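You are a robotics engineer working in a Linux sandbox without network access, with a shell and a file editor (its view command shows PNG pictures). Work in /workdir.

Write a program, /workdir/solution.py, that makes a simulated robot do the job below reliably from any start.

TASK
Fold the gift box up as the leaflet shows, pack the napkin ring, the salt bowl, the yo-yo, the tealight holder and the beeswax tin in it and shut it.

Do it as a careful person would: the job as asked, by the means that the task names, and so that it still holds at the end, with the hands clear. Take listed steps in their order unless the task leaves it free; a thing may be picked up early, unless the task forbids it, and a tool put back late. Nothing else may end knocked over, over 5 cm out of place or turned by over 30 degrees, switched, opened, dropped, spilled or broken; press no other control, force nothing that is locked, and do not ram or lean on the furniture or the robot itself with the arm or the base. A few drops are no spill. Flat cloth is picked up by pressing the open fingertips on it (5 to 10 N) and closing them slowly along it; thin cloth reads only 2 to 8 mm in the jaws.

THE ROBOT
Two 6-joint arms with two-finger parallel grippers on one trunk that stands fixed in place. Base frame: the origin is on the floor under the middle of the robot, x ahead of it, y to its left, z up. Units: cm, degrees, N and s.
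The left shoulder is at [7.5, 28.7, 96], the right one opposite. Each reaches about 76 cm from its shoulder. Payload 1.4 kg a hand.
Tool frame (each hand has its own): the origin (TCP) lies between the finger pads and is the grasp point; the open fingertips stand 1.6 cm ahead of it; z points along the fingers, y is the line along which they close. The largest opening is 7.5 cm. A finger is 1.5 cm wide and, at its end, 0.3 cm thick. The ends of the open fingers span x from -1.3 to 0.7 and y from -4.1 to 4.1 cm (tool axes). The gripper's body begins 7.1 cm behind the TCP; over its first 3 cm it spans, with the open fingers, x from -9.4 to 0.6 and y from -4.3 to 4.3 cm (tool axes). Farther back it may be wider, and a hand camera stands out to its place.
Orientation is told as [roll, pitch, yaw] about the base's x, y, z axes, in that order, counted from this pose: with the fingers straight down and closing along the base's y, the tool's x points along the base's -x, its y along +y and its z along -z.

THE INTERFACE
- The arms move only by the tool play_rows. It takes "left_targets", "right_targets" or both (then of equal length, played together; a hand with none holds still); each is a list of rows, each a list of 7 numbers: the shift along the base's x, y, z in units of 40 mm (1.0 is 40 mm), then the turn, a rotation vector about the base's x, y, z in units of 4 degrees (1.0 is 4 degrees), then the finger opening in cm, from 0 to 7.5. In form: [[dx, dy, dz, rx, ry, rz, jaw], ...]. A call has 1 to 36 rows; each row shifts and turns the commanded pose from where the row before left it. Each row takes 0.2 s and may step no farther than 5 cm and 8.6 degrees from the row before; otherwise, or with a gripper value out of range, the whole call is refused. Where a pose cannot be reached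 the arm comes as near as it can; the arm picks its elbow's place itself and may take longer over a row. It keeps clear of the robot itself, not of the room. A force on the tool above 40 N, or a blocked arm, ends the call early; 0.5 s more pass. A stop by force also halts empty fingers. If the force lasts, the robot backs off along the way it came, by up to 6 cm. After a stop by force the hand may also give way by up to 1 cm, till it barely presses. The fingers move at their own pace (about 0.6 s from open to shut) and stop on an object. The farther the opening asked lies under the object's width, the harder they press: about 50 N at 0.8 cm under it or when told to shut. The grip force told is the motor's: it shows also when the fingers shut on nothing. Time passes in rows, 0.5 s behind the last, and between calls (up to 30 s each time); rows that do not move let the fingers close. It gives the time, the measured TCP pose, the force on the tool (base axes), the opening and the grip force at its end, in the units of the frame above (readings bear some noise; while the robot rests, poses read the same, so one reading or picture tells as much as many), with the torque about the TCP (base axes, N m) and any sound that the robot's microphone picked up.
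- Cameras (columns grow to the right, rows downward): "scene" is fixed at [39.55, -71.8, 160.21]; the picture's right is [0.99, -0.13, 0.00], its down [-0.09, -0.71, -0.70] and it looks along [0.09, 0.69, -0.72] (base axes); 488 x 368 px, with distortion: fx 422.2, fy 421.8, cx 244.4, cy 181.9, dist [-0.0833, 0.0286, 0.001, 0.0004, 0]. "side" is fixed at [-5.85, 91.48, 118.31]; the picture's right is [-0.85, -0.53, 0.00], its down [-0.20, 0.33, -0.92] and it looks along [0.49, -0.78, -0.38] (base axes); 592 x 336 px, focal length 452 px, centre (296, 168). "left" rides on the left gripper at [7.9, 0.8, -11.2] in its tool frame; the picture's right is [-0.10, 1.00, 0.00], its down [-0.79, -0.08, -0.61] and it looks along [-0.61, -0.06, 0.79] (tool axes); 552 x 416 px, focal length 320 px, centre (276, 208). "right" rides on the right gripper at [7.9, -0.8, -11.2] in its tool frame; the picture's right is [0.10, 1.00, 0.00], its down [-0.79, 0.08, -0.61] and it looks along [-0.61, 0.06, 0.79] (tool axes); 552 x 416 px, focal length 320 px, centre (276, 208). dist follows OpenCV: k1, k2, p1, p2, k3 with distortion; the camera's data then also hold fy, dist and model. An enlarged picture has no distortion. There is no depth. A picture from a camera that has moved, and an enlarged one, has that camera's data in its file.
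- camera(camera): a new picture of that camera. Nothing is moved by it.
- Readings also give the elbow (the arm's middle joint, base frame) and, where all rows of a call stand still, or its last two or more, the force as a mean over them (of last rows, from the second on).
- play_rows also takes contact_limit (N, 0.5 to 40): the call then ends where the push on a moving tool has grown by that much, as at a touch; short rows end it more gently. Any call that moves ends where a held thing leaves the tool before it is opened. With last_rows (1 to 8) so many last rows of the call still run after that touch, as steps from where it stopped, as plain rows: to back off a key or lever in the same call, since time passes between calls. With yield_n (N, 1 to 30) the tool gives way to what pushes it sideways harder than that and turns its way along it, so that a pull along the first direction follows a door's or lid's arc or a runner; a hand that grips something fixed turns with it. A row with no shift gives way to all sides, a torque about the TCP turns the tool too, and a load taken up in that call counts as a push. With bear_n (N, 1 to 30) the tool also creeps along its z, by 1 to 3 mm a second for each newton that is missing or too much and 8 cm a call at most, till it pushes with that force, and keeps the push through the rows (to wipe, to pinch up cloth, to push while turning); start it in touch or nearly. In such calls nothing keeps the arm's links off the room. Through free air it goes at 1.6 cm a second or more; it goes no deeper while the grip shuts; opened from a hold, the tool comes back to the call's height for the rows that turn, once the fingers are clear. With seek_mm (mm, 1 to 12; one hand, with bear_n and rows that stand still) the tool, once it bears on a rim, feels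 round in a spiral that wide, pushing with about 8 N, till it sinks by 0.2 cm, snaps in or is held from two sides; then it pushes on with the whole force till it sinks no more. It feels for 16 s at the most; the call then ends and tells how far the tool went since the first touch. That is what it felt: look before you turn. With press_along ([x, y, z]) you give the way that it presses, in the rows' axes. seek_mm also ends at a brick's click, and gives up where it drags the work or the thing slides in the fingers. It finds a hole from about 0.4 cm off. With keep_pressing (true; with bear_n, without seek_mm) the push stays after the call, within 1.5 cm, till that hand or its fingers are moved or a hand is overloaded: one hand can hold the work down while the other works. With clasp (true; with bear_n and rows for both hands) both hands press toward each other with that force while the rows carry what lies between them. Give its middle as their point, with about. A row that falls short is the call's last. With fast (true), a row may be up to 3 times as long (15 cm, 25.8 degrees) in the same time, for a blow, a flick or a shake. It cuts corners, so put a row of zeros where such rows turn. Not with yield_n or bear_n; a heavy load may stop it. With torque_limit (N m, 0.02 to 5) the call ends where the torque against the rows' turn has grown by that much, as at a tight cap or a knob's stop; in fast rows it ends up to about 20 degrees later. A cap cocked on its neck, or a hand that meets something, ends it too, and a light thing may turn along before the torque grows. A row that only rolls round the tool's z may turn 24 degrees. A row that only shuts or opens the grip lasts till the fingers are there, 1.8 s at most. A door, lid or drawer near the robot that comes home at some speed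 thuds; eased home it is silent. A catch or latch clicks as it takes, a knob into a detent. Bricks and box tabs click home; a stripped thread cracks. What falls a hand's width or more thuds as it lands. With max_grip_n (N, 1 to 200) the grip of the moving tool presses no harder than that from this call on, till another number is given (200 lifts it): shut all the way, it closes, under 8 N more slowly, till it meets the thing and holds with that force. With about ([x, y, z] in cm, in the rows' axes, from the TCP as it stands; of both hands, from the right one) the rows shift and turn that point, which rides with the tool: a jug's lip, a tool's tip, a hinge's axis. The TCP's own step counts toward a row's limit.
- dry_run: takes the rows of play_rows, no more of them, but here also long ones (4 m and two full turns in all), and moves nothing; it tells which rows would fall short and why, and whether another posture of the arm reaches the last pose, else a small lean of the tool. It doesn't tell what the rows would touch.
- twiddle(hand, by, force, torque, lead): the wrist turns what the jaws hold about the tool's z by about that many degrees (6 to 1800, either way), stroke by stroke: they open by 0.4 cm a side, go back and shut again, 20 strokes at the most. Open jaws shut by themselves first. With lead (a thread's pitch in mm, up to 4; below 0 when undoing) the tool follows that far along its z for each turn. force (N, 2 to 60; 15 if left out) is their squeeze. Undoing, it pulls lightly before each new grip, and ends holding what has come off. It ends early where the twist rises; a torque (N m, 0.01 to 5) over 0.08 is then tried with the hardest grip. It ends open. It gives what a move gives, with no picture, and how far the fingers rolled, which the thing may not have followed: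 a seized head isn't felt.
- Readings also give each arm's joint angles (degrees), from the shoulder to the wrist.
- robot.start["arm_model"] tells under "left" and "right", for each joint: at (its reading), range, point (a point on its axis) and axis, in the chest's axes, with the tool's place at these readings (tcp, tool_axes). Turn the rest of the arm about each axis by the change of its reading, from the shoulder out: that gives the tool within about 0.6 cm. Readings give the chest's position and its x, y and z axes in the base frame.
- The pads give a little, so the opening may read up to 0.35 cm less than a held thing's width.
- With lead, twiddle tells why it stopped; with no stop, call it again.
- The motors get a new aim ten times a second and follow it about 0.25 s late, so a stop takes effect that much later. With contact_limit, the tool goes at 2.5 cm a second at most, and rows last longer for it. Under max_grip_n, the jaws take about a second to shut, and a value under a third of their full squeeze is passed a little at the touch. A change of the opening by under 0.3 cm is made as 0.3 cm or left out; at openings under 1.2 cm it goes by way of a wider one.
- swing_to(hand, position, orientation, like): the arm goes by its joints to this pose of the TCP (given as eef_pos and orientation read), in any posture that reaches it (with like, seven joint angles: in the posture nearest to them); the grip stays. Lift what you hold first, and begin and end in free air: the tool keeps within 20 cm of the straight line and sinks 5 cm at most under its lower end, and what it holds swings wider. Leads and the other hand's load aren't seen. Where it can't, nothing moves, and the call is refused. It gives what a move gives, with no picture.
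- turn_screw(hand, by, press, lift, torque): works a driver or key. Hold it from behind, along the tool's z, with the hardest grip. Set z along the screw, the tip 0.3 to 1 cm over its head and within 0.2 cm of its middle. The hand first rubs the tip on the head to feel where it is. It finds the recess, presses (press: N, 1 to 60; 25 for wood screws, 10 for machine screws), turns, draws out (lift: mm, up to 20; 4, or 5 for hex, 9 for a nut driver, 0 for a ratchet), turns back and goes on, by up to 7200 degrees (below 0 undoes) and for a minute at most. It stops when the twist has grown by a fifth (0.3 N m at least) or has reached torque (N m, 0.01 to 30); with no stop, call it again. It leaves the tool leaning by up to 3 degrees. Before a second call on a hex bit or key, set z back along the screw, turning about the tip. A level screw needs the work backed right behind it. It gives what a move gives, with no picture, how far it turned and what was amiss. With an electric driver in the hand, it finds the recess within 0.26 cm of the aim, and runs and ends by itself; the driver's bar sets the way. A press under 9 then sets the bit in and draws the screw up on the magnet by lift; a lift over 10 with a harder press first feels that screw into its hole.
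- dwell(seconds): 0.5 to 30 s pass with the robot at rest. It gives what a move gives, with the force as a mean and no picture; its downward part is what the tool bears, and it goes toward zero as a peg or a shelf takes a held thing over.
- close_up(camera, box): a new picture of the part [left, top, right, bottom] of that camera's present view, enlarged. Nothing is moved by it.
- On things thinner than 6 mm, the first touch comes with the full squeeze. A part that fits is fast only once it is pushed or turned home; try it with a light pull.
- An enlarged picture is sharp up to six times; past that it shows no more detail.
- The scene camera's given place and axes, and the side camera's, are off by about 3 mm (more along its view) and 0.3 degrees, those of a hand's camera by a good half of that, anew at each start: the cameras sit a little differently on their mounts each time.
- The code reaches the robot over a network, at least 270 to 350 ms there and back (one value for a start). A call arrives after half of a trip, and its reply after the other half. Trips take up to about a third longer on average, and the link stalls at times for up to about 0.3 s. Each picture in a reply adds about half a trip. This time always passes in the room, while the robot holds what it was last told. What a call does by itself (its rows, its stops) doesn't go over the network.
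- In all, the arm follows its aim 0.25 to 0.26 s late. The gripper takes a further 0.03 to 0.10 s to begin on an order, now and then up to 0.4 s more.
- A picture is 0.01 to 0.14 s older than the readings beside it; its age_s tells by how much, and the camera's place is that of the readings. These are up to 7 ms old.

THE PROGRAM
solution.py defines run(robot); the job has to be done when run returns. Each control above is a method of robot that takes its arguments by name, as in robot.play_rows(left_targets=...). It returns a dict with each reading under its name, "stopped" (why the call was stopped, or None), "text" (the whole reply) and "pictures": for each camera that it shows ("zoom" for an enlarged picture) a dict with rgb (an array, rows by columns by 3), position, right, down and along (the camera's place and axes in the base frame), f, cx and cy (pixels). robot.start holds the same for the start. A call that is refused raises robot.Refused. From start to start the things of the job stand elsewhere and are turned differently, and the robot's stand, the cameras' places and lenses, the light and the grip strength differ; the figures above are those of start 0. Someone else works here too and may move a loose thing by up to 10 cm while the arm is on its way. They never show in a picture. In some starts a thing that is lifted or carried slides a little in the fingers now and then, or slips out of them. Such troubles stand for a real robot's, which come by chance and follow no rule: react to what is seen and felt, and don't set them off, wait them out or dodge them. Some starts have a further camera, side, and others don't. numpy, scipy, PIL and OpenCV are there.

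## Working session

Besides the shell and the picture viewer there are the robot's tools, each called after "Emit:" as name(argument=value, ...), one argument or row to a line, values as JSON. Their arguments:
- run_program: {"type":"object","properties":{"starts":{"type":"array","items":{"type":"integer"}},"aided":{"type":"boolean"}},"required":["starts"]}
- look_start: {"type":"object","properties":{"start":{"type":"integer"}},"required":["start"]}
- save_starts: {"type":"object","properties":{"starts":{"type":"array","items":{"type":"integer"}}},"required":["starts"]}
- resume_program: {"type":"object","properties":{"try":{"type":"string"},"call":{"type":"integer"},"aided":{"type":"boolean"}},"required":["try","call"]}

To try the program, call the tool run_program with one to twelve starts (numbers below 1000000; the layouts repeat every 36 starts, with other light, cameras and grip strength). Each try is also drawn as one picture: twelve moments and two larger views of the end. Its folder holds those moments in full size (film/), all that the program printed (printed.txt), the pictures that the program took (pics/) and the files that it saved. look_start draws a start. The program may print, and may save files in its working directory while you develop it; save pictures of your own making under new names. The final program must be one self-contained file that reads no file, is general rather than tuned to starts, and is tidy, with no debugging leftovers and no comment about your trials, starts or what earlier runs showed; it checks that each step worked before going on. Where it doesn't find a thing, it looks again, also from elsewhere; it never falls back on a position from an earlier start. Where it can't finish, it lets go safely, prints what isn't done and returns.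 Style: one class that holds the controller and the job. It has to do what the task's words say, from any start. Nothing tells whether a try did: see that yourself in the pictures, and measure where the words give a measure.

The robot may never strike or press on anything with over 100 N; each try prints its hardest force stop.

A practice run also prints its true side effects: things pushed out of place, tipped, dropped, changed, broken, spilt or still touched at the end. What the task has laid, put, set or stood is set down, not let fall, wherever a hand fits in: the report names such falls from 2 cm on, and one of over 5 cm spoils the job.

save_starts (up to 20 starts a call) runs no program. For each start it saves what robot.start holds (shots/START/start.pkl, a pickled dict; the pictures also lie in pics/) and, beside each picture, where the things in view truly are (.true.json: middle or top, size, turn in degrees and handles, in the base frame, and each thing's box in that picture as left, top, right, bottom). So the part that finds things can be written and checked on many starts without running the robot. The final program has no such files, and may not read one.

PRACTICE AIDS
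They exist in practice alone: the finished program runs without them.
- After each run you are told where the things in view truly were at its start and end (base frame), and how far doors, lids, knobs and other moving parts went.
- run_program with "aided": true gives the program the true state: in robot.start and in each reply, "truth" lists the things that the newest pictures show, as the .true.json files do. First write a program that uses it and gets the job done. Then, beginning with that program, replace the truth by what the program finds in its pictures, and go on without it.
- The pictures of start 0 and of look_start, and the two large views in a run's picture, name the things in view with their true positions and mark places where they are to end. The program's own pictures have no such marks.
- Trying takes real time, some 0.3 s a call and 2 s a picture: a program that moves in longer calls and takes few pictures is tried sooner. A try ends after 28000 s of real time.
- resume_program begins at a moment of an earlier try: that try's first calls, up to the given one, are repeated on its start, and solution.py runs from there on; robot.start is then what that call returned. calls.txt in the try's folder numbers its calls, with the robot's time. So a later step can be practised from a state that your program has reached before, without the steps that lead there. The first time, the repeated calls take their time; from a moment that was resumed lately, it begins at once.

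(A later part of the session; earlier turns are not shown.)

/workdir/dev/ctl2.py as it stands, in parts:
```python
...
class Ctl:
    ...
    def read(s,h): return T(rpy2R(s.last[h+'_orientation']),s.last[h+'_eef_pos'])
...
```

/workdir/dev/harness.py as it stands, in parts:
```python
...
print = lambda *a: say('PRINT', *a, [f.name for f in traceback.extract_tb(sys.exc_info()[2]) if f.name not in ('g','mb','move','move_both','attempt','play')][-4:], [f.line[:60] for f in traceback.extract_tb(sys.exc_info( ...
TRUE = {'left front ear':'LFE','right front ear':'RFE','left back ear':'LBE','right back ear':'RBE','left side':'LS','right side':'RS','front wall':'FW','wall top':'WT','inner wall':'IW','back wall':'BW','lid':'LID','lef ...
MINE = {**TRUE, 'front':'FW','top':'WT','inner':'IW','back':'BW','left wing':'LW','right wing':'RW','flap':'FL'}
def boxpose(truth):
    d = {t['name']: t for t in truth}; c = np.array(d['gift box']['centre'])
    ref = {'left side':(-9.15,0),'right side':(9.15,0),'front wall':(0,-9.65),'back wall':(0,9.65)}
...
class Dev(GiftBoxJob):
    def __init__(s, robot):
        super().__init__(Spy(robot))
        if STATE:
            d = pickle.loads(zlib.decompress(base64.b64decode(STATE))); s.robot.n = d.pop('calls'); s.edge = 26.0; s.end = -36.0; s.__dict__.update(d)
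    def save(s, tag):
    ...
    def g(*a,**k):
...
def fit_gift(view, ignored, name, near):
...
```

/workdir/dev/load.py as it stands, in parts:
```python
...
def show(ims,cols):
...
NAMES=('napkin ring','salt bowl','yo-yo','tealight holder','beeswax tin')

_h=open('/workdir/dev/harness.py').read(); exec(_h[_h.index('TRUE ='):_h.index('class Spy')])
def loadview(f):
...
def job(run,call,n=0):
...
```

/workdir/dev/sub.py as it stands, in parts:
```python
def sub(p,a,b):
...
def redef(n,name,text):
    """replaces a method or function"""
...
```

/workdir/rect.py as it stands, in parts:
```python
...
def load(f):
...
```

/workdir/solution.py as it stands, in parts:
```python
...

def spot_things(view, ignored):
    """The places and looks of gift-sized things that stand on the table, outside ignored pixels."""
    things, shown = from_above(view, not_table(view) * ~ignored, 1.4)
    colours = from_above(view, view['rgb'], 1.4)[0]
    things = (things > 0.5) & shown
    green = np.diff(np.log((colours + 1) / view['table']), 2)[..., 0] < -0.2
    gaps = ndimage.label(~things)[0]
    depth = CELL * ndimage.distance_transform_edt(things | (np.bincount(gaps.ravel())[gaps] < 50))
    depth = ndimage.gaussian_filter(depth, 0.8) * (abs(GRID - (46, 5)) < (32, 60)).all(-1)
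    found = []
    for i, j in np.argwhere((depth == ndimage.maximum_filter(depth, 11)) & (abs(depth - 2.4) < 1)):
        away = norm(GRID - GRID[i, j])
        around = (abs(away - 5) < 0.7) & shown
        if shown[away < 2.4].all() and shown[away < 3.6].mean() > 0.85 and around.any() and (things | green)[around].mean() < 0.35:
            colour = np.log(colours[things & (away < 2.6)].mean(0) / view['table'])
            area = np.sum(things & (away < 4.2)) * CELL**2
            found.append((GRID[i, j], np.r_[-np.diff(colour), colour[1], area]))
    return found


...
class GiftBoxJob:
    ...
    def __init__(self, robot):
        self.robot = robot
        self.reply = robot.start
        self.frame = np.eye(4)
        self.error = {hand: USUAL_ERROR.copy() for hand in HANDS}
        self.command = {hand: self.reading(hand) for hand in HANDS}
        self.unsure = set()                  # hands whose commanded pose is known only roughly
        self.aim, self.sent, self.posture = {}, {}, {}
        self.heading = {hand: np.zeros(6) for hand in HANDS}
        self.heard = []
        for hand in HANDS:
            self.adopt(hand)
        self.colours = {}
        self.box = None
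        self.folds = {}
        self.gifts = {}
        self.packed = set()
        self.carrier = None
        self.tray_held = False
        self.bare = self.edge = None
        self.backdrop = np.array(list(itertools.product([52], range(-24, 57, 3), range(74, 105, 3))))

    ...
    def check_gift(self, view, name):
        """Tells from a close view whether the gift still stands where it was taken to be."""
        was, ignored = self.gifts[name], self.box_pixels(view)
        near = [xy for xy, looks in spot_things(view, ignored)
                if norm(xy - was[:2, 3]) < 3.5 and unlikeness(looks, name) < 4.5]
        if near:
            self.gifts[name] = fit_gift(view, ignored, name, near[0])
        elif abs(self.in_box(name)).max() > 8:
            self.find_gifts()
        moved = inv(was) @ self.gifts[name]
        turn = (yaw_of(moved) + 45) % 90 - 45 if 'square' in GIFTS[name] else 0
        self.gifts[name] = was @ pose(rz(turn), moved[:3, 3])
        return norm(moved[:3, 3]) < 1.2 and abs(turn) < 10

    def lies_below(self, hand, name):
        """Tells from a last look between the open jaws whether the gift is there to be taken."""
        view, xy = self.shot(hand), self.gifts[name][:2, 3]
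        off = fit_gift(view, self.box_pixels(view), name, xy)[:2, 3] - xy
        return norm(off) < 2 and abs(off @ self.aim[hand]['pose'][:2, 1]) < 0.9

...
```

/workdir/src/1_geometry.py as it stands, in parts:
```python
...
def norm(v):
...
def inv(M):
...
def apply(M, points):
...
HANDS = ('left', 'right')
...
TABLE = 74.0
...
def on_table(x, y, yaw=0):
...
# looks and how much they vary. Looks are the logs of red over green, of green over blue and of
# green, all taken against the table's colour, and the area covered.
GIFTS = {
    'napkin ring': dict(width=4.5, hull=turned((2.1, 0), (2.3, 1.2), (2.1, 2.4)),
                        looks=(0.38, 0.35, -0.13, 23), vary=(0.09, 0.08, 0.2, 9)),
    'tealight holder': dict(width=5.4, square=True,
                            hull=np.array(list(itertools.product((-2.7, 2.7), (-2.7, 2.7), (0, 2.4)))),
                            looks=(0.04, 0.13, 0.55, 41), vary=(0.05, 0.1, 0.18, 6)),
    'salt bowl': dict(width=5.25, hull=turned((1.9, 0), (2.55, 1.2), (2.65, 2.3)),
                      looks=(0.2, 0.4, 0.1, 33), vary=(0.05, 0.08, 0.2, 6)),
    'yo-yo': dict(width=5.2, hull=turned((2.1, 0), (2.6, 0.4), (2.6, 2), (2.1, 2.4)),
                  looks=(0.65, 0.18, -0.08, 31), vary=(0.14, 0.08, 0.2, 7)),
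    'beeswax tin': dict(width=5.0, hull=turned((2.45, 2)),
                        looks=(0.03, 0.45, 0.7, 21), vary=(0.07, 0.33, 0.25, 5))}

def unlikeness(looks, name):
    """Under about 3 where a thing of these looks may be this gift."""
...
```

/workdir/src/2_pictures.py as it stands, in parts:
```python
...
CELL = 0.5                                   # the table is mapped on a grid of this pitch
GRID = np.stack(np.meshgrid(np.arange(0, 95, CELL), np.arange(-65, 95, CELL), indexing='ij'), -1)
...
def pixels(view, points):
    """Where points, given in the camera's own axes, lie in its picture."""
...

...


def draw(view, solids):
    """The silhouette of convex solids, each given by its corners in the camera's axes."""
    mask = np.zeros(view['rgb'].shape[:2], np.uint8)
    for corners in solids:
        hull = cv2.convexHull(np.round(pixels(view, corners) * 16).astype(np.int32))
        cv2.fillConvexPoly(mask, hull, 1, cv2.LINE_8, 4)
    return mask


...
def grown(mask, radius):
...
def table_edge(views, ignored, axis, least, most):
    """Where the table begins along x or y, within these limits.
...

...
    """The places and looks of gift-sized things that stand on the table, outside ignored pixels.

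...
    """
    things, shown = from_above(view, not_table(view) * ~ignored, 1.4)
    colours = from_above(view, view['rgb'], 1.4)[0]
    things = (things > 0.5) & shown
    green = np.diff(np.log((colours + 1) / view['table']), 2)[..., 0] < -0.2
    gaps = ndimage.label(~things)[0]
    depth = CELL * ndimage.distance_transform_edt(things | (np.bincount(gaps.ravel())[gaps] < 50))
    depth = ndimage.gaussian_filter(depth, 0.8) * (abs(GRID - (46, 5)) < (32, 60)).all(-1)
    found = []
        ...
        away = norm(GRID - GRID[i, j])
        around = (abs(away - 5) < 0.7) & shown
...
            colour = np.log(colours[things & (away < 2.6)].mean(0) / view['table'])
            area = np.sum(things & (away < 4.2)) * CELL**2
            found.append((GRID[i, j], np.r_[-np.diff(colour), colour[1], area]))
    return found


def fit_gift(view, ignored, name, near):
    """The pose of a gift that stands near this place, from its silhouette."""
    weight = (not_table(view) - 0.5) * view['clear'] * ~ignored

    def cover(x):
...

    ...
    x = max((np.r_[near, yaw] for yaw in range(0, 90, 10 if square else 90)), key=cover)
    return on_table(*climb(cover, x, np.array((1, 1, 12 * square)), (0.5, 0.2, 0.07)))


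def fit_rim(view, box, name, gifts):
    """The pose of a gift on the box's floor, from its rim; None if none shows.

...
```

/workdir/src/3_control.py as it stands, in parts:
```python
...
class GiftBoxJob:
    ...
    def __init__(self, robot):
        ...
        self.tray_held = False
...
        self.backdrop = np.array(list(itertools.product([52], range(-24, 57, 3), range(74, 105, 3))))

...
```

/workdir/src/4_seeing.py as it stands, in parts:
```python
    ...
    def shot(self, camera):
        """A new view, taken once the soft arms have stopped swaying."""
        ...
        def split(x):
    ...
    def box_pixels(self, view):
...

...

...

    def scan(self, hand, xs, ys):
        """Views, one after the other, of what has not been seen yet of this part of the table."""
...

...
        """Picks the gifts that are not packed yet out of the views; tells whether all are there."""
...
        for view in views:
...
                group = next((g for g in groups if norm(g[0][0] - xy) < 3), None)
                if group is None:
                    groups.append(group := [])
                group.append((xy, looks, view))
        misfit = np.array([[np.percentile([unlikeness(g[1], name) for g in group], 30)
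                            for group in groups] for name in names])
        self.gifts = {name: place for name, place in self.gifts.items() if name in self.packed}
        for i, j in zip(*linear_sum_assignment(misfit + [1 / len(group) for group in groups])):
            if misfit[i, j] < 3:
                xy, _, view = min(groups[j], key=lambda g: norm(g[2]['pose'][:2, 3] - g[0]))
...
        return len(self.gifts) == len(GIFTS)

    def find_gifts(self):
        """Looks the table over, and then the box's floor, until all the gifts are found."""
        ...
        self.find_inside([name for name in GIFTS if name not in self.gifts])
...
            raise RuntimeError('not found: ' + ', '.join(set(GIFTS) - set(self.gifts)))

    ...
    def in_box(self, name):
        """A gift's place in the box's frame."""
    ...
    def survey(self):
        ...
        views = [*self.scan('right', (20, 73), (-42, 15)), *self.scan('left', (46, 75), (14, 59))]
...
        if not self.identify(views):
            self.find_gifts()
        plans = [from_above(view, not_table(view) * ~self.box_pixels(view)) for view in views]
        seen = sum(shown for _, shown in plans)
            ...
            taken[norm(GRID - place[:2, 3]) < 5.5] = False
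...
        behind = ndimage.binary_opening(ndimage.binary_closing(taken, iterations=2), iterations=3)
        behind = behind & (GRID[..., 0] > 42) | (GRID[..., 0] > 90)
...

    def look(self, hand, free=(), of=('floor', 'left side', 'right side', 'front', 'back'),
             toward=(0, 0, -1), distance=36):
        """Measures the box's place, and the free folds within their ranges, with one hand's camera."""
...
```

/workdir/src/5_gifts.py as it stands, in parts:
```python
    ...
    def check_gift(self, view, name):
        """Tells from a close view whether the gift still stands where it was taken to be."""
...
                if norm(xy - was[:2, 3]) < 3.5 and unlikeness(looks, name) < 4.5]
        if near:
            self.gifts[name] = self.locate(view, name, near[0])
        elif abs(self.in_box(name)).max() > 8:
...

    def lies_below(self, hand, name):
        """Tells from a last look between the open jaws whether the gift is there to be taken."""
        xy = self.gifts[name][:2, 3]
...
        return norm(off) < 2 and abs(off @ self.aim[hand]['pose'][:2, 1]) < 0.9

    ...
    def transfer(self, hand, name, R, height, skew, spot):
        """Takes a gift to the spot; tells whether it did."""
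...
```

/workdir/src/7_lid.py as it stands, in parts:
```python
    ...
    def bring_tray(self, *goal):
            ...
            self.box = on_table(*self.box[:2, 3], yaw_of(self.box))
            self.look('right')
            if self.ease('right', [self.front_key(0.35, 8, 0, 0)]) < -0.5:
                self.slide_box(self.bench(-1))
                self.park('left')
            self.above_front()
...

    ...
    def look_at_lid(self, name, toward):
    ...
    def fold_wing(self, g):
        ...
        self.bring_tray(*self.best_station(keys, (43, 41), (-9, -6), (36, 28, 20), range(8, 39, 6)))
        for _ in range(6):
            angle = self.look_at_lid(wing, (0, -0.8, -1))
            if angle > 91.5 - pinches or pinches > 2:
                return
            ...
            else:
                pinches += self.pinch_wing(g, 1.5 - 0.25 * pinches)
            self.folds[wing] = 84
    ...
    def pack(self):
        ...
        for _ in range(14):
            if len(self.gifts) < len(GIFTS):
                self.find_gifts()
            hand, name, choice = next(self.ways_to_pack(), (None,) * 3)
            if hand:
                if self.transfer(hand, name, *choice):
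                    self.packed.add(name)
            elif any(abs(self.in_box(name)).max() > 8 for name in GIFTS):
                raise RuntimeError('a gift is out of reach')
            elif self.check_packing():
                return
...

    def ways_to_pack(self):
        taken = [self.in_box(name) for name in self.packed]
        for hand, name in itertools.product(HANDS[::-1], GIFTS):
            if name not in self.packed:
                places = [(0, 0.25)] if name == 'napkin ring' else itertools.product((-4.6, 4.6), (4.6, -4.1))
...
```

```bash
cd /workdir && cat > /tmp/e.py <<'E'
exec(open('/workdir/dev/sub.py').read())
sub(2,'''def draw(view, solids):''','''def ground(view):
    """For each pixel, the x and y at which its ray meets the table's plane."""
    uv = np.dstack(np.indices(view['rgb'].shape[:2])[::-1])
    rays = np.insert((uv - view['centre']) / view['f'], 2, 1, -1) @ view['pose'][:3, :3].T
    return view['pose'][:2, 3] + rays[..., :2] * (TABLE - view['pose'][2, 3]) / np.minimum(rays[..., 2:], -0.01)


def draw(view, solids):''')
sub(2,'''def spot_things(view, ignored):
    """The places and looks of gift-sized things that stand on the table, outside ignored pixels."""''','''def spot_things(view, ignored, crowding=0.35):
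    """The places and looks of gift-sized things that stand on the table, outside ignored pixels.

    Other things may fill no more than the share crowding of their surroundings.
    """''')
sub(2,'''        if shown[away < 2.4].all() and shown[away < 3.6].mean() > 0.85 and around.any() and (things | green)[around].mean() < 0.35:
''','''        whole = shown[away < 2.4].all() and shown[away < 3.6].mean() > 0.85 and around.any()
        if whole and (things | green)[around].mean() < crowding:
''')
sub(2,'''(0.5, 0.2, 0.07)))



''','''(0.5, 0.2, 0.07)))


''')
sub(3,"self.bare = self.edge = None","self.bare = self.edge = self.end = None")
sub(4,'''    def scan(self, hand, xs, ys):''','''    def known_pixels(self, view, gifts=()):
        """The pixels that show the box, these gifts, or what lies beyond the table."""
        hulls = [apply(inv(view['pose']) @ self.gifts[name], GIFTS[name]['hull']) for name in gifts]
        beyond = (ground(view) < (self.edge - 2, self.end)).any(-1)
        return self.box_pixels(view) | grown(draw(view, hulls), 2) | beyond

    def locate(self, view, name, near):
        return fit_gift(view, self.known_pixels(view, set(self.gifts) - {name}), name, near)

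    def scan(self, hand, xs, ys):''')
redef(4,'identify','''
    def identify(self, views, **options):
        """Picks the gifts that are not packed yet out of the views; tells whether all are there."""
        names, groups, sightings = [name for name in GIFTS if name not in self.packed], [], []
        for view in views:
            for xy, looks in spot_things(view, self.known_pixels(view), **options):
                group = next((g for g in groups if norm(g[0][0] - xy) < 3), None)
                if group is None:
                    groups.append(group := [])
                group.append((xy, looks, view))
        misfit = np.array([[np.percentile([unlikeness(g[1], name) for g in group], 30)
                            for group in groups] for name in names])
        self.gifts = {name: place for name, place in self.gifts.items() if name in self.packed}
        for i, j in zip(*linear_sum_assignment(misfit + [1 / len(group) for group in groups])):
            if misfit[i, j] < 3:
                xy, _, view = min(groups[j], key=lambda g: norm(g[2]['pose'][:2, 3] - g[0]))
                self.gifts[names[i]] = on_table(*xy)
                sightings.append((view, names[i], xy))
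        for view, name, xy in sightings[::-1]:
            self.gifts[name] = self.locate(view, name, xy)
        return len(self.gifts) == len(GIFTS)
''')
sub(4,'''        if len(self.gifts) < len(GIFTS):
            raise RuntimeError('not found: ''','''        if len(self.gifts) < len(GIFTS) and not self.identify(views, crowding=0.65):
            raise RuntimeError('not found: ''')
sub(4,'''        end = table_edge(views, map(self.box_pixels, views), 1, -58, -27)
        self.bare = (seen > 0) & ~taken & (GRID > (self.edge, end)).all(-1)
''','''        self.bare = (seen > 0) & ~taken & (GRID > (self.edge, self.end)).all(-1)
''')
sub(4,'''        if not self.identify(views):
            self.find_gifts()
''','''        self.end = table_edge(views, map(self.box_pixels, views), 1, -58, -27)
        if not self.identify(views):
            self.find_gifts()
''')
sub(5,'''        was, ignored = self.gifts[name], self.box_pixels(view)
        near = [xy for xy, looks in spot_things(view, ignored)
''','''        was = self.gifts[name]
        near = [xy for xy, looks in spot_things(view, self.known_pixels(view))
''')
sub(5,"fit_gift(view, ignored, name, near[0])","self.locate(view, name, near[0])")
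sub(5,'''        view, xy = self.shot(hand), self.gifts[name][:2, 3]
        off = fit_gift(view, self.box_pixels(view), name, xy)[:2, 3] - xy
''','''        xy = self.gifts[name][:2, 3]
        off = self.locate(self.shot(hand), name, xy)[:2, 3] - xy
''')
sub('/workdir/dev/harness.py',"s.edge = 26.0;","s.edge = 26.0; s.end = -36.0;")
E
python3 /tmp/e.py; cat > /tmp/d.py <<'E'
exec(open('/workdir/dev/load.py').read())
best=pickle.load(open('/tmp/best.pkl','rb'))
def err(s,vs):
    T={t['name']:t for v in vs for t in v['truth']}
    return [round(float(norm(p[:2,3]-T[k]['centre'][:2])),1) for k,p in s.gifts.items()]
s=job('117_start31',482,31); s.end=-36
vs=[loadview(f'/workdir/runs/117_start31/view_{n}.pkl') for n in (493,496,489,500)]; s.box=vs[0]['box']
print(s.identify(vs[:2]),err(s,vs))
for v in vs: print([ (xy.tolist()) for xy,l in spot_things(v,s.known_pixels(v))], s.locate(v,'napkin ring',s.gifts['napkin ring'][:2,3])[:2,3])
for n,(d,c0,c) in sorted(best.items()):
    s=job(d,c,n)
    vs=[loadview(f) for f in sorted(glob.glob(f'/workdir/runs/{d}/view_*.pkl')) if c0<int(f.split('_')[-1][:-4])<=c]
    s.end=table_edge(vs,map(s.box_pixels,vs),1,-58,-27); old=max(err(s,vs))
    print(n,s.identify(vs),old,max(err(s,vs)),s.identify(vs,crowding=.65),max(err(s,vs)),end=' | ')
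E
python3 /tmp/d.py
```

```text
True [0.3, 0.6, 0.3, 0.3, 0.3]
[[38.0, -31.0], [46.0, -27.0]] [ 51.3  -27.93]
[[47.0, -27.0], [51.5, -28.0], [58.5, -27.0], [61.0, -18.0]] [ 51.5 -28. ]
[[46.5, -27.5], [58.5, -27.5]] [ 51.5 -28.2]
[[46.5, -27.0], [60.0, -17.0]] [ 51.43 -28.  ]
0 True 0.9 0.9 True 0.9 | 1 True 0.6 0.6 True 0.6 | 2 True 0.6 0.6 True 0.6 | 3 True 0.8 0.8 True 0.8 | 4 True 0.4 0.4 True 0.4 | 5 True 0.2 0.2 True 0.2 | 6 True 0.5 0.5 True 0.5 | 7 True 0.4 0.4 True 0.4 | 8 True 1.1 1.1 True 1.1 | 9 True 1.9 1.9 True 1.9 | 11 True 0.7 0.7 True 0.7 | 12 True 0.4 0.4 True 0.4 | 13 True 0.3 0.3 True 0.3 | 14 True 0.3 0.3 True 0.3 | 15 True 18.7 0.5 True 0.5 | 16 True 0.6 0.6 True 0.6 | 17 True 0.6 0.6 True 0.6 | 18 True 0.3 0.3 True 0.3 | 19 True 0.8 0.8 True 0.8 | 22 True 0.9 0.9 True 0.9 | 23 True 0.8 0.8 True 0.8 | 24 True 0.3 0.3 True 0.3 | 25 True 0.6 0.6 True 0.6 | 26 True 0.3 0.3 True 0.3 | 27 True 0.7 0.7 True 0.7 | 29 True 0.6 0.6 True 0.6 | 30 True 1.0 1.0 True 1.0 | 31 True 0.4 0.4 True 0.4 | 32 True 1.0 1.0 True 1.0 | 33 True 53.6 53.6 True 53.6 | 34 True 0.4 0.4 True 0.4 | 
```

```bash
cd /workdir && for d in runs/115_* runs/117_*; do echo "${d#runs/}: $(grep -E '^ look' $d/log.txt | grep -oE '[LR]W=[0-9]+/[0-9]+' | tr '\n' ' ') $(grep -c DONE $d/log.txt)"; done
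```

```text
115_start0: LW=1/0 LW=82/82 LW=88/91 LW=95/99 RW=80/81 RW=92/97  1
115_start14: LW=1/0 LW=79/80 LW=85/97 LW=100/98 RW=3/0 RW=82/83 RW=96/97  1
115_start15: LW=3/1 LW=82/82 LW=96/96 RW=1/0 RW=81/82 RW=96/98  1
115_start16: LW=1/0 LW=80/82 LW=95/98 RW=3/0 RW=81/82 RW=81/92 RW=92/94  1
115_start17: LW=2/0 LW=82/82 LW=96/96 RW=1/0 RW=80/82 RW=80/87 RW=93/94  1
115_start18: LW=1/1 LW=81/81 LW=102/97 RW=1/0 RW=82/81 RW=96/96  1
115_start19: LW=2/1 LW=40/47 LW=83/84 LW=98/97 RW=5/0 RW=82/80 RW=91/91  1
115_start5: LW=2/1 LW=80/82 LW=93/97 RW=3/0 RW=80/82 RW=93/94  1
115_start6: LW=2/1 LW=81/82 LW=91/95 RW=1/0 RW=81/82 RW=84/89 RW=91/89  1
115_start7: LW=7/1 LW=84/81 LW=99/97 RW=82/83 RW=94/96  1
115_start8: LW=2/1 LW=81/82 LW=96/98 RW=4/0 RW=81/82 RW=94/96  1
115_start9:  0
117_start22: LW=1/0 LW=78/82 LW=93/96 RW=1/0 RW=80/82 RW=80/90 RW=95/94  1
117_start23: LW=2/1 LW=84/82 LW=91/95 RW=2/0 RW=81/82 RW=92/97  1
117_start24: LW=1/1 LW=79/82 LW=83/86 LW=94/98 RW=3/0 RW=81/82 RW=97/97  1
117_start25: LW=1/1 LW=79/81 LW=97/98 RW=2/0 RW=82/83 RW=94/95  1
117_start26: LW=1/1 LW=110/82 RW=5/0 LW=85/82 RW=82/83 RW=84/90 RW=91/90 RW=94/94 LW=72/74  0
117_start27: LW=89/82 LW=97/96 RW=1/0 RW=81/82 RW=84/92 RW=84/96 RW=97/96  0
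117_start29: LW=2/0 LW=92/82 RW=0/0 RW=84/83 RW=95/95 LW=76/77  0
117_start30: LW=0/0 LW=95/81 RW=1/0 RW=81/82 RW=84/94 RW=96/98 LW=81/76  0
117_start31: LW=2/0 LW=80/81 LW=93/97 RW=3/0 RW=81/82 RW=98/97  0
117_start32: LW=1/1 LW=83/82 LW=95/97 RW=1/0 RW=81/82 RW=83/92 RW=94/98  1
117_start33: LW=1/0 LW=82/82 LW=97/96 RW=2/0 RW=82/82 RW=83/92 RW=98/97  1
117_start9: LW=1/0 LW=91/82 LW=94/94 RW=2/0 RW=81/82 RW=95/96  1
```

```bash
cd /workdir && cat > /tmp/e.py <<'E'
exec(open('/workdir/dev/sub.py').read())
sub(7,"if angle > 91.5 - pinches or pinches > 2:","if pinches > 2 or pinches and 93 - 2 * pinches < angle < 106:")
sub(7,"1.5 - 0.25 * pinches","1.4 - 0.2 * pinches")
sub(7,"""        for _ in range(6):
            angle = self.look_at_lid(wing""","""        for _ in range(7):
            angle = self.look_at_lid(wing""")
E
python3 /tmp/e.py; head -12 runs/117_start33/log.txt | cut -c1-200; head -8 runs/115_start15/log.txt | cut -c1-200; cat > /tmp/d.py <<'E'
exec(open('/workdir/dev/load.py').read())
best=pickle.load(open('/tmp/best.pkl','rb')); ims=[]
for n in (33,15):
    d,c0,c=best[n]
    s=job(d,c,n); print({k[:4]:p[:2,3].round(1).tolist() for k,p in s.gifts.items()})
    vs=[loadview(f) for f in sorted(glob.glob(f'/workdir/runs/{d}/view_*.pkl')) if c0<int(f.split('_')[-1][:-4])<=c]
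    s.end=table_edge(vs,map(s.box_pixels,vs),1,-58,-27)
    T={t['name']:t for v in vs for t in v['truth'] if t['name'] in NAMES}
    bad=[k for k,p in s.gifts.items() if norm(p[:2,3]-T[k]['centre'][:2])>3][0]; print(bad,T[bad]['centre'])
    for i,v in enumerate(vs):
        for xy,l in spot_things(v,s.box_pixels(v)):
            if norm(xy-T[bad]['centre'][:2])<3 or min(norm(xy-t['centre'][:2]) for t in T.values())>3:
                print(i,xy,l,round(float(unlikeness(l,bad)),1))
                if norm(xy-s.gifts[bad][:2,3])<3:
                    im=v['raw'].copy(); cv2.circle(im,pixels(v,apply(inv(v['pose']),(*xy,75.4))).astype(int),30,(255,0,0),2); ims.append(im)
show(ims[:4],2)
E
python3 /tmp/d.py
```

```text
cal 22 0.7 err0.5,-0.7,-0.6 edge 22.0
== finding the blank call 80 t 188 cpu 11
gifts napk:0.1,-0.8 teal:41.9,33.4,-29 salt:0.1,-0.7 yo-y:-0.1,-0.8 bees:-28.4,-8.7 depth 57.0
== finding the gifts call 120 t 269 cpu 13
 below 130 napk True dip75 off0.1 lat-0.1
transfer right napkin ring 0.6 0 w4.4F2 w4.4F4 w4.4F1
 below 144 salt True dip70 off0.0 lat0.0
transfer right salt bowl 0.6 0 w5.0F1 w5.0F2 w5.0F5
 below 158 bees True dip80 off0.2 lat0.2
transfer right beeswax tin 0.6 0 w5.4F2 w5.4F2 w5.4F2
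transfer left tealight holder 1.2 0 w7.5F2 w0.0F1 w0.0F1
 below 186 bees True dip55 off0.4 lat0.1
cal 22 0.9 err0.1,-0.3,-0.0 edge 22.0
== finding the blank call 80 t 181 cpu 9
gifts napk:-0.2,-0.4 teal:-15.3,10.7,-25 salt:0.3,-0.4 yo-y:-0.3,0.0 bees:-0.3,-0.1 depth 63.5
== finding the gifts call 120 t 271 cpu 12
transfer right tealight holder 0.6 0 w7.5F1 w0.0F1 w0.0F1
 below 141 teal True dip80 off0.1 lat0.1
transfer right tealight holder 0.6 0 w5.4F1 w5.4F5 w5.4F0
 below 155 salt True dip80 off0.1 lat0.0
{'napk': [55.3, -8.0], 'teal': [71.0, 29.5], 'salt': [47.1, -4.8], 'yo-y': [50.4, -23.2], 'bees': [28.7, -4.3]}
tealight holder [29.1, -3.9, 75.2]
1 [29.5 -4.5] [ 0.02  0.17  0.77 31.75] 2.1
3 [28.5 -4.5] [ 0.03  0.17  0.75 28.5 ] 2.4
5 [29.  -4.5] [ 0.02  0.16  0.81 29.5 ] 2.4
8 [29.  -4.5] [ 0.06  0.18  0.64 35.25] 1.3
8 [70.5 29.5] [ 0.05  0.07  0.39 37.5 ] 1.2
{'napk': [57.1, -25.0], 'teal': [18.3, -11.7], 'salt': [30.1, -3.6], 'yo-y': [60.5, -7.0], 'bees': [50.4, -1.1]}
tealight holder [33.6, -22.4, 75.2]
0 [ 33.5 -22. ] [ 0.06  0.21  0.97 30.5 ] 3.0
3 [ 33.5 -22.5] [ 0.06  0.22  0.95 35.25] 2.6
4 [ 27.5 -43.5] [ 0.05  0.11  0.58 37.25] 0.7
5 [18.5 -7. ] [ 0.02  0.05  0.6  38.  ] 1.1
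5 [18.5 -6.5] [ 0.02  0.05  0.59 36.75] 1.2
5 [19.  -6.5] [ 0.02  0.05  0.59 36.75] 1.2
6 [ 33.5 -23. ] [ 0.06  0.2   0.91 33.5 ] 2.5
6 [ 33.5 -22.5] [ 0.06  0.2   0.9  33.5 ] 2.5
```

View /workdir/pics/m.png

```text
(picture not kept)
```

```bash
cd /workdir && cat > /tmp/f.py <<'E'
exec(open('/workdir/dev/load.py').read())
src=open('/workdir/src/2_pictures.py').read(); src=src[src.index('def spot_things'):src.index('def fit_gift')]
exec(src.replace("area]))","area, (things | green)[around].mean(), shown[abs(away - 5) < 0.7].mean(), np.sum(things & (away < 3.2)) * CELL**2]))"))
best=pickle.load(open('/tmp/best.pkl','rb')); R=[]
for n,(d,c0,c) in sorted(best.items()):
    s=job(d,c,n)
    vs=[loadview(f) for f in sorted(glob.glob(f'/workdir/runs/{d}/view_*.pkl')) if c0<int(f.split('_')[-1][:-4])<=c]
    s.end=table_edge(vs,map(s.box_pixels,vs),1,-58,-27)
    T={t['name']:t for v in vs for t in v['truth'] if t['name'] in NAMES}
    for i,v in enumerate(vs):
        for xy,l in spot_things(v,s.known_pixels(v),0.8):
            k=min(T,key=lambda k:norm(xy-T[k]['centre'][:2]))
            R.append((n,i,k if norm(xy-T[k]['centre'][:2])<3 else None,xy,l))
pickle.dump(R,open('/tmp/spots.pkl','wb'))
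E
python3 /tmp/f.py; cat > /tmp/g.py <<'E'
exec(open('/workdir/dev/load.py').read())
R=pickle.load(open('/tmp/spots.pkl','rb'))
for k in GIFTS:
    L=np.array([r[4] for r in R if r[2]==k]); print(k,len(L),np.median(L,0),L.std(0),'crowd>.35:',(L[:,4]>.35).sum(),'shown<.7:',(L[:,5]<.7).sum(), 'unl95',np.percentile([unlikeness(l[:4],k) for l in L],(50,90,99)))
    print('   few:',[(n,[(round(float(r[4][4]),2),round(float(r[4][5]),2),round(float(unlikeness(r[4][:4],k)),1)) for r in R if r[0]==n and r[2]==k]) for n in sorted({r[0] for r in R}) if sum(r[0]==n and r[2]==k and r[4][4]<.35 and r[4][5]>.7 and unlikeness(r[4][:4],k)<3 for r in R)<2])
for r in R:
    u=min((float(unlikeness(r[4][:4],k)),k[:4]) for k in GIFTS)
    if r[2] is None and u[0]<4: print(r[0],r[1],r[3],r[4],round(u[0],1),u[1])
E
python3 /tmp/g.py
```

```text
napkin ring 87 [ 0.39  0.33 -0.   16.    0.    1.   16.  ] [0.05 0.06 0.19 6.2  0.03 0.14 5.12] crowd>.35: 0 shown<.7: 13 unl95 [1.61 2.49 3.38]
   few: [(0, [(0.0, 1.0, 2.5), (0.0, 0.67, 1.9), (0.02, 0.65, 1.8)]), (1, [(0.0, 1.0, 1.9), (0.0, 1.0, 3.4), (0.04, 0.65, 2.4)]), (11, [(0.0, 1.0, 1.8)]), (22, [(0.0, 1.0, 1.0)]), (34, [(0.07, 0.69, 2.8)])]
tealight holder 104 [ 0.05  0.17  0.71 35.38  0.    0.99 30.5 ] [0.02 0.04 0.14 4.38 0.05 0.14 1.97] crowd>.35: 1 shown<.7: 20 unl95 [1.54 2.48 3.17]
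   few: [(23, [(0.0, 1.0, 1.6)]), (31, [(0.0, 0.65, 3.2), (0.01, 0.72, 2.0)])]
salt bowl 84 [ 0.21  0.39  0.17 28.12  0.    1.   27.75] [0.02 0.04 0.14 2.78 0.02 0.14 1.87] crowd>.35: 0 shown<.7: 15 unl95 [1.12 1.9  2.19]
   few: [(15, [(0.0, 0.68, 1.9), (0.0, 1.0, 1.9), (0.0, 0.7, 1.8)]), (17, [(0.0, 1.0, 0.6)]), (18, [(0.0, 1.0, 0.8), (0.0, 0.7, 0.9), (0.0, 0.67, 0.8)]), (19, [(0.0, 0.69, 1.3), (0.0, 1.0, 0.7)]), (26, [(0.0, 0.81, 1.9), (0.0, 0.65, 1.4)])]
yo-yo 91 [ 0.75  0.19 -0.09 27.25  0.    1.   27.  ] [0.04 0.02 0.12 3.54 0.02 0.14 2.12] crowd>.35: 0 shown<.7: 14 unl95 [1.18 1.48 1.62]
   few: [(23, [(0.0, 0.63, 1.5), (0.0, 1.0, 1.2)]), (31, [(0.0, 1.0, 1.1), (0.0, 0.65, 1.0)])]
beeswax tin 72 [ 0.05  0.58  0.85 20.25  0.    1.   20.25] [0.04 0.18 0.13 1.43 0.01 0.11 1.43] crowd>.35: 0 shown<.7: 5 unl95 [1.13 1.63 2.22]
   few: [(1, [(0.03, 0.69, 1.8), (0.0, 0.69, 2.2), (0.0, 1.0, 1.4)]), (7, [(0.0, 1.0, 1.0)]), (8, [(0.0, 0.94, 1.4)]), (23, [(0.0, 1.0, 1.0)]), (26, [(0.0, 1.0, 2.4)]), (30, [(0.0, 1.0, 0.3)]), (33, [(0.0, 1.0, 1.3)])]
0 4 [77.5 -7. ] [ 0.09  0.15  0.77 51.25  0.65  0.78 32.25] 2.3 teal
1 4 [70. -1.] [-0.05 -0.1   0.57 36.    0.21  0.68 28.5 ] 3.0 teal
2 6 [62.  13.5] [ 0.15  0.28  0.4  38.5   0.36  0.49 30.  ] 2.5 salt
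3 8 [67.5 10. ] [-0.01 -0.    0.99 27.25  0.32  0.42 22.75] 2.3 bees
3 8 [68.5 19. ] [-0.01 -0.    0.95 33.25  0.46  0.65 25.  ] 3.0 bees
3 8 [70.5 31. ] [-0.02  0.01  0.96 42.5   0.27  0.73 30.75] 2.8 teal
4 1 [75. 18.] [-0.01  0.03  0.81 32.    0.39  0.63 24.  ] 2.5 teal
4 1 [75.5 18. ] [-0.01  0.03  0.81 32.25  0.39  0.64 24.  ] 2.5 teal
4 1 [76. 18.] [-0.01  0.03  0.82 32.5   0.4   0.65 24.  ] 2.4 teal
4 1 [76.5 18. ] [-0.01  0.03  0.82 32.5   0.41  0.66 24.  ] 2.5 teal
4 1 [77. 18.] [-0.01  0.03  0.82 32.75  0.41  0.66 24.  ] 2.4 teal
4 1 [77.5 18. ] [-0.01  0.04  0.83 33.    0.42  0.67 24.  ] 2.4 teal
5 10 [64.5 20. ] [ 0.    0.03  0.82 33.5   0.23  0.46 27.25] 2.3 teal
6 8 [72.5  0.5] [-0.01 -0.02  0.73 38.75  0.36  0.53 27.75] 2.1 teal
6 11 [74.5 25. ] [-0.01  0.01  0.67 33.5   0.34  0.91 26.25] 2.1 teal
7 6 [ 77.5 -11.5] [ 0.01  0.05  0.72 43.75  0.51  0.68 30.75] 1.4 teal
11 1 [77.5 11.5] [ 0.01  0.05  0.64 43.25  0.56  1.   30.  ] 1.3 teal
11 3 [77.5 11.5] [ 0.01  0.05  0.65 42.5   0.51  1.   30.25] 1.2 teal
11 6 [68. 17.] [ 0.11  0.18  0.39 32.    0.44  0.64 23.75] 2.3 teal
12 10 [73.5 35.5] [ 0.02  0.1   0.52 35.25  0.44  0.67 26.  ] 1.1 teal
13 10 [62.5 45.5] [-0.02 -0.02  0.78 34.    0.47  0.77 25.  ] 2.6 teal
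13 10 [63. 52.] [-0.02 -0.01  0.75 28.25  0.36  1.   23.25] 2.2 bees
13 10 [72. 54.] [ 0.02  0.04  0.66 35.25  0.35  0.66 27.25] 1.5 teal
14 12 [77.5 15.5] [-0.02  0.    0.72 49.5   0.7   0.75 32.25] 2.4 teal
16 3 [77.  3.] [-0.03 -0.    0.93 40.25  0.5   0.67 28.75] 2.8 teal
17 11 [64.5 18. ] [ 0.06  0.1   0.55 42.    0.43  0.48 31.75] 0.6 teal
19 3 [71.  16.5] [ 0.02  0.05  0.76 45.    0.57  0.68 31.  ] 1.6 teal
22 10 [77.5 27. ] [-0.01  0.02  0.67 28.    0.33  0.67 22.  ] 2.0 bees
22 11 [77.5 26. ] [-0.01  0.02  0.63 35.5   0.39  1.   25.  ] 1.8 teal
22 12 [70.5  2.5] [ 0.05  0.09  0.45 43.    0.53  0.58 30.25] 0.8 teal
22 12 [72.   6.5] [-0.01  0.01  0.61 42.25  0.54  0.69 30.25] 1.6 teal
22 12 [74.5 14. ] [ 0.1   0.16  0.03 37.    0.44  0.66 26.5 ] 3.2 teal
22 12 [77.5 25. ] [ 0.01  0.05  0.42 29.25  0.32  0.68 21.  ] 2.3 teal
22 13 [77.5 26.5] [-0.    0.02  0.52 36.75  0.5   1.   24.  ] 1.5 teal
24 7 [65. 18.] [ 0.    0.    0.93 41.    0.36  0.48 31.  ] 2.6 teal
27 0 [77.5 18. ] [ 0.02  0.04  0.58 38.    0.55  1.   25.5 ] 1.1 teal
27 3 [77.5 18. ] [ 0.02  0.04  0.56 36.75  0.54  1.   24.25] 1.2 teal
27 9 [75.5 57. ] [-0.03 -0.06  0.85 30.25  0.19  0.66 24.75] 2.6 bees
30 3 [77.5 -5.5] [-0.02 -0.03  0.77 43.5   0.38  0.72 32.25] 2.4 teal
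30 8 [72. 31.] [-0.   -0.01  0.99 34.    0.12  0.68 27.5 ] 3.1 teal
32 1 [77.5  9. ] [-0.    0.02  0.8  45.75  0.55  0.73 31.  ] 2.1 teal
33 8 [70.5 29.5] [ 0.05  0.07  0.39 37.5   0.29  0.42 29.25] 1.2 teal
34 0 [77.5  7. ] [-0.01 -0.    1.09 48.    0.64  0.73 32.25] 3.6 teal
```

```bash
cd /workdir && cat > /tmp/e.py <<'E'
exec(open('/workdir/dev/sub.py').read())
sub(2,'''def spot_things(view, ignored, crowding=0.35):
    """The places and looks of gift-sized things that stand on the table, outside ignored pixels.

    Other things may fill no more than the share crowding of their surroundings.
    """''','''def spot_things(view, ignored):
    """The places and looks of gift-sized things that stand on the table, outside ignored pixels."""''')
sub(2,'''        around = (abs(away - 5) < 0.7) & shown
        whole = shown[away < 2.4].all() and shown[away < 3.6].mean() > 0.85 and around.any()
        if whole and (things | green)[around].mean() < crowding:
            colour = np.log(colours[things & (away < 2.6)].mean(0) / view['table'])
            area = np.sum(things & (away < 4.2)) * CELL**2
            found.append((GRID[i, j], np.r_[-np.diff(colour), colour[1], area]))
''','''        around = abs(away - 5) < 0.7
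        if shown[away < 2.4].all() and shown[away < 3.6].mean() > 0.85 and shown[around].mean() > 0.55:
            colour = np.log(colours[things & (away < 2.6)].mean(0) / view['table'])
            area = np.sum(things & (away < 3.2)) * CELL**2
            found.append((GRID[i, j], np.r_[-np.diff(colour), colour[1], area, (things | green)[around & shown].mean()]))
''')
sub(1,"# green, all taken against the table's colour, and the area covered.","# green, all taken against the table's colour, the area covered, and how crowded the surroundings are.")
sub(1,"looks=(0.38, 0.35, -0.13, 23), vary=(0.09, 0.08, 0.2, 9)","looks=(0.39, 0.33, -0.04, 18, 0), vary=(0.08, 0.09, 0.25, 8, 0.16)")
sub(1,"looks=(0.04, 0.13, 0.55, 41), vary=(0.05, 0.1, 0.18, 6)","looks=(0.05, 0.17, 0.68, 30.5, 0), vary=(0.035, 0.07, 0.22, 3.5, 0.13)")
sub(1,"looks=(0.2, 0.4, 0.1, 33), vary=(0.05, 0.08, 0.2, 6)","looks=(0.21, 0.39, 0.15, 28, 0), vary=(0.04, 0.07, 0.22, 3.5, 0.16)")
sub(1,"looks=(0.65, 0.18, -0.08, 31), vary=(0.14, 0.08, 0.2, 7)","looks=(0.72, 0.19, -0.09, 27, 0), vary=(0.12, 0.06, 0.2, 4, 0.2)")
sub(1,"looks=(0.03, 0.45, 0.7, 21), vary=(0.07, 0.33, 0.25, 5)","looks=(0.05, 0.55, 0.82, 20.3, 0), vary=(0.07, 0.28, 0.22, 3.5, 0.16)")
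sub(4,"def identify(self, views, **options):","def identify(self, views, tolerance=3):")
sub(4,"self.known_pixels(view), **options)","self.known_pixels(view))")
sub(4,"if misfit[i, j] < 3:","if misfit[i, j] < tolerance:")
sub(4,"linear_sum_assignment(misfit + [1 / len(group) for group in groups])","linear_sum_assignment(np.minimum(misfit, tolerance + 1) + [1 / len(g) for g in groups])")
sub(4,"self.identify(views, crowding=0.65)","self.identify(views, 4.5)")
sub(7,'''            elif any(abs(self.in_box(name)).max() > 8 for name in GIFTS):
''','''            elif any(abs(self.in_box(name)).max() > 8 for name in GIFTS):
                self.find_gifts()
''')
sub(7,'''                if self.transfer(hand, name, *choice):
                    self.packed.add(name)
''','''                tries[name] += 1
                if self.transfer(hand, name, *choice):
                    self.packed.add(name)
''')
sub(7,'''        self.look('right')
        for _ in range(14):
''','''        self.look('right')
        tries = dict.fromkeys(GIFTS, 0)
        for _ in range(18):
''')
sub(7,"next(self.ways_to_pack(), (None,) * 3)","next(self.ways_to_pack(sorted(GIFTS, key=lambda name: tries[name] // 3)), (None,) * 3)")
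sub(7,"def ways_to_pack(self):","def ways_to_pack(self, names):")
sub(7,"itertools.product(HANDS[::-1], GIFTS):\n            if name not in self.packed","itertools.product(HANDS[::-1], names):\n            if name not in self.packed")
E
python3 /tmp/e.py; cat > /tmp/d.py <<'E'
exec(open('/workdir/dev/load.py').read())
import re
best=pickle.load(open('/tmp/best.pkl','rb'))
def err(s,vs):
    T={t['name']:t for v in vs for t in v['truth']}
    return [round(float(norm(p[:2,3]-T[k]['centre'][:2])),1) for k,p in s.gifts.items()]
s=job('117_start31',482,31); s.end=-36
vs=[loadview(f'/workdir/runs/117_start31/view_{n}.pkl') for n in (493,496,489,500)]; s.box=vs[0]['box']
print(s.identify(vs[:2]),err(s,vs)); U={k:[] for k in GIFTS}
for n,(d,c0,c) in sorted(best.items()):
    s=job(d,c,n); F=sorted(glob.glob(f'/workdir/runs/{d}/view_*.pkl'),key=lambda f:int(f.split('_')[-1][:-4])); N=[int(f.split('_')[-1][:-4]) for f in F]
    vs=[loadview(f) for f,k in zip(F,N) if c0<k<=c]
    s.end=table_edge(vs,map(s.box_pixels,vs),1,-58,-27)
    print(n,s.identify(vs),max(err(s,vs)),end=' | ')
    for k,nm in re.findall(r'below (\d+) (\S+) True',open(f'/workdir/runs/{d}/log.txt').read())[:10]:
        v=loadview(F[N.index(int(k))-1]); name=next(g for g in GIFTS if g[:4]==nm); s.box,s.folds=v['box'],v['folds']
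        T={t['name']:t for t in v['truth']}
        if name in T: U[name].append(min([(round(float(unlikeness(l,name)),1),n,k,l.round(2).tolist()) for xy,l in spot_things(v,s.known_pixels(v)) if norm(xy-T[name]['centre'][:2])<3],default=(99,n,k,0)))
for k,u in U.items(): print('\n',k,len(u),np.median([x[0] for x in u]),sorted(u)[-4:],end='')
E
python3 /tmp/d.py
```

```text
True [0.3, 0.6, 0.3, 0.3, 0.3]
0 True 0.9 | 1 True 0.6 | 2 True 0.6 | 3 True 0.8 | 4 True 0.4 | 5 True 0.2 | 6 True 0.5 | 7 True 0.4 | 8 True 1.1 | 9 True 1.9 | 11 True 0.7 | 12 True 0.4 | 13 True 0.3 | 14 True 0.3 | 15 True 0.5 | 16 True 0.6 | 17 True 0.6 | 18 True 0.3 | 19 True 0.8 | 22 True 0.9 | 23 True 0.8 | 24 True 0.3 | 25 True 0.6 | 26 True 0.3 | 27 True 0.7 | 29 True 0.6 | 30 True 1.0 | 31 True 0.4 | 32 True 1.0 | 33 True 0.9 | 34 True 0.4 | 
 napkin ring 47 1.5 [(2.8, 31, '553', [0.43, 0.42, -0.27, 22.0, 0.37]), (2.9, 31, '505', [0.44, 0.44, -0.33, 21.0, 0.35]), (3.0, 31, '541', [0.42, 0.45, -0.4, 21.5, 0.35]), (99, 31, '529', 0)]
 tealight holder 40 1.45 [(2.4, 22, '629', [0.08, 0.24, 0.23, 29.5, 0.02]), (2.5, 17, '147', [0.09, 0.27, 0.29, 31.25, 0.01]), (2.6, 23, '140', [0.11, 0.26, 0.36, 31.25, 0.0]), (2.7, 22, '150', [0.09, 0.24, 0.21, 30.5, 0.01])]
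 salt bowl 38 1.55 [(2.1, 14, '583', [0.24, 0.42, -0.22, 31.0, 0.0]), (2.1, 29, '157', [0.24, 0.42, -0.26, 28.75, 0.0]), (2.4, 30, '165', [0.24, 0.46, -0.28, 29.5, 0.0]), (2.7, 27, '163', [0.26, 0.46, -0.34, 29.75, 0.0])]
 yo-yo 37 1.4 [(2.1, 30, '603', [0.8, 0.23, -0.46, 26.75, 0.0]), (2.2, 18, '552', [0.8, 0.25, -0.45, 26.75, 0.0]), (2.3, 25, '547', [0.81, 0.28, -0.4, 26.25, 0.0]), (2.5, 22, '657', [0.8, 0.24, -0.53, 26.25, 0.0])]
 beeswax tin 39 1.2 [(1.9, 22, '164', [0.11, 0.75, 0.52, 17.75, 0.0]), (2.9, 26, '583', [-0.02, 0.23, 0.96, 13.5, 0.24]), (99, 27, '601', 0), (99, 33, '158', 0)]
```

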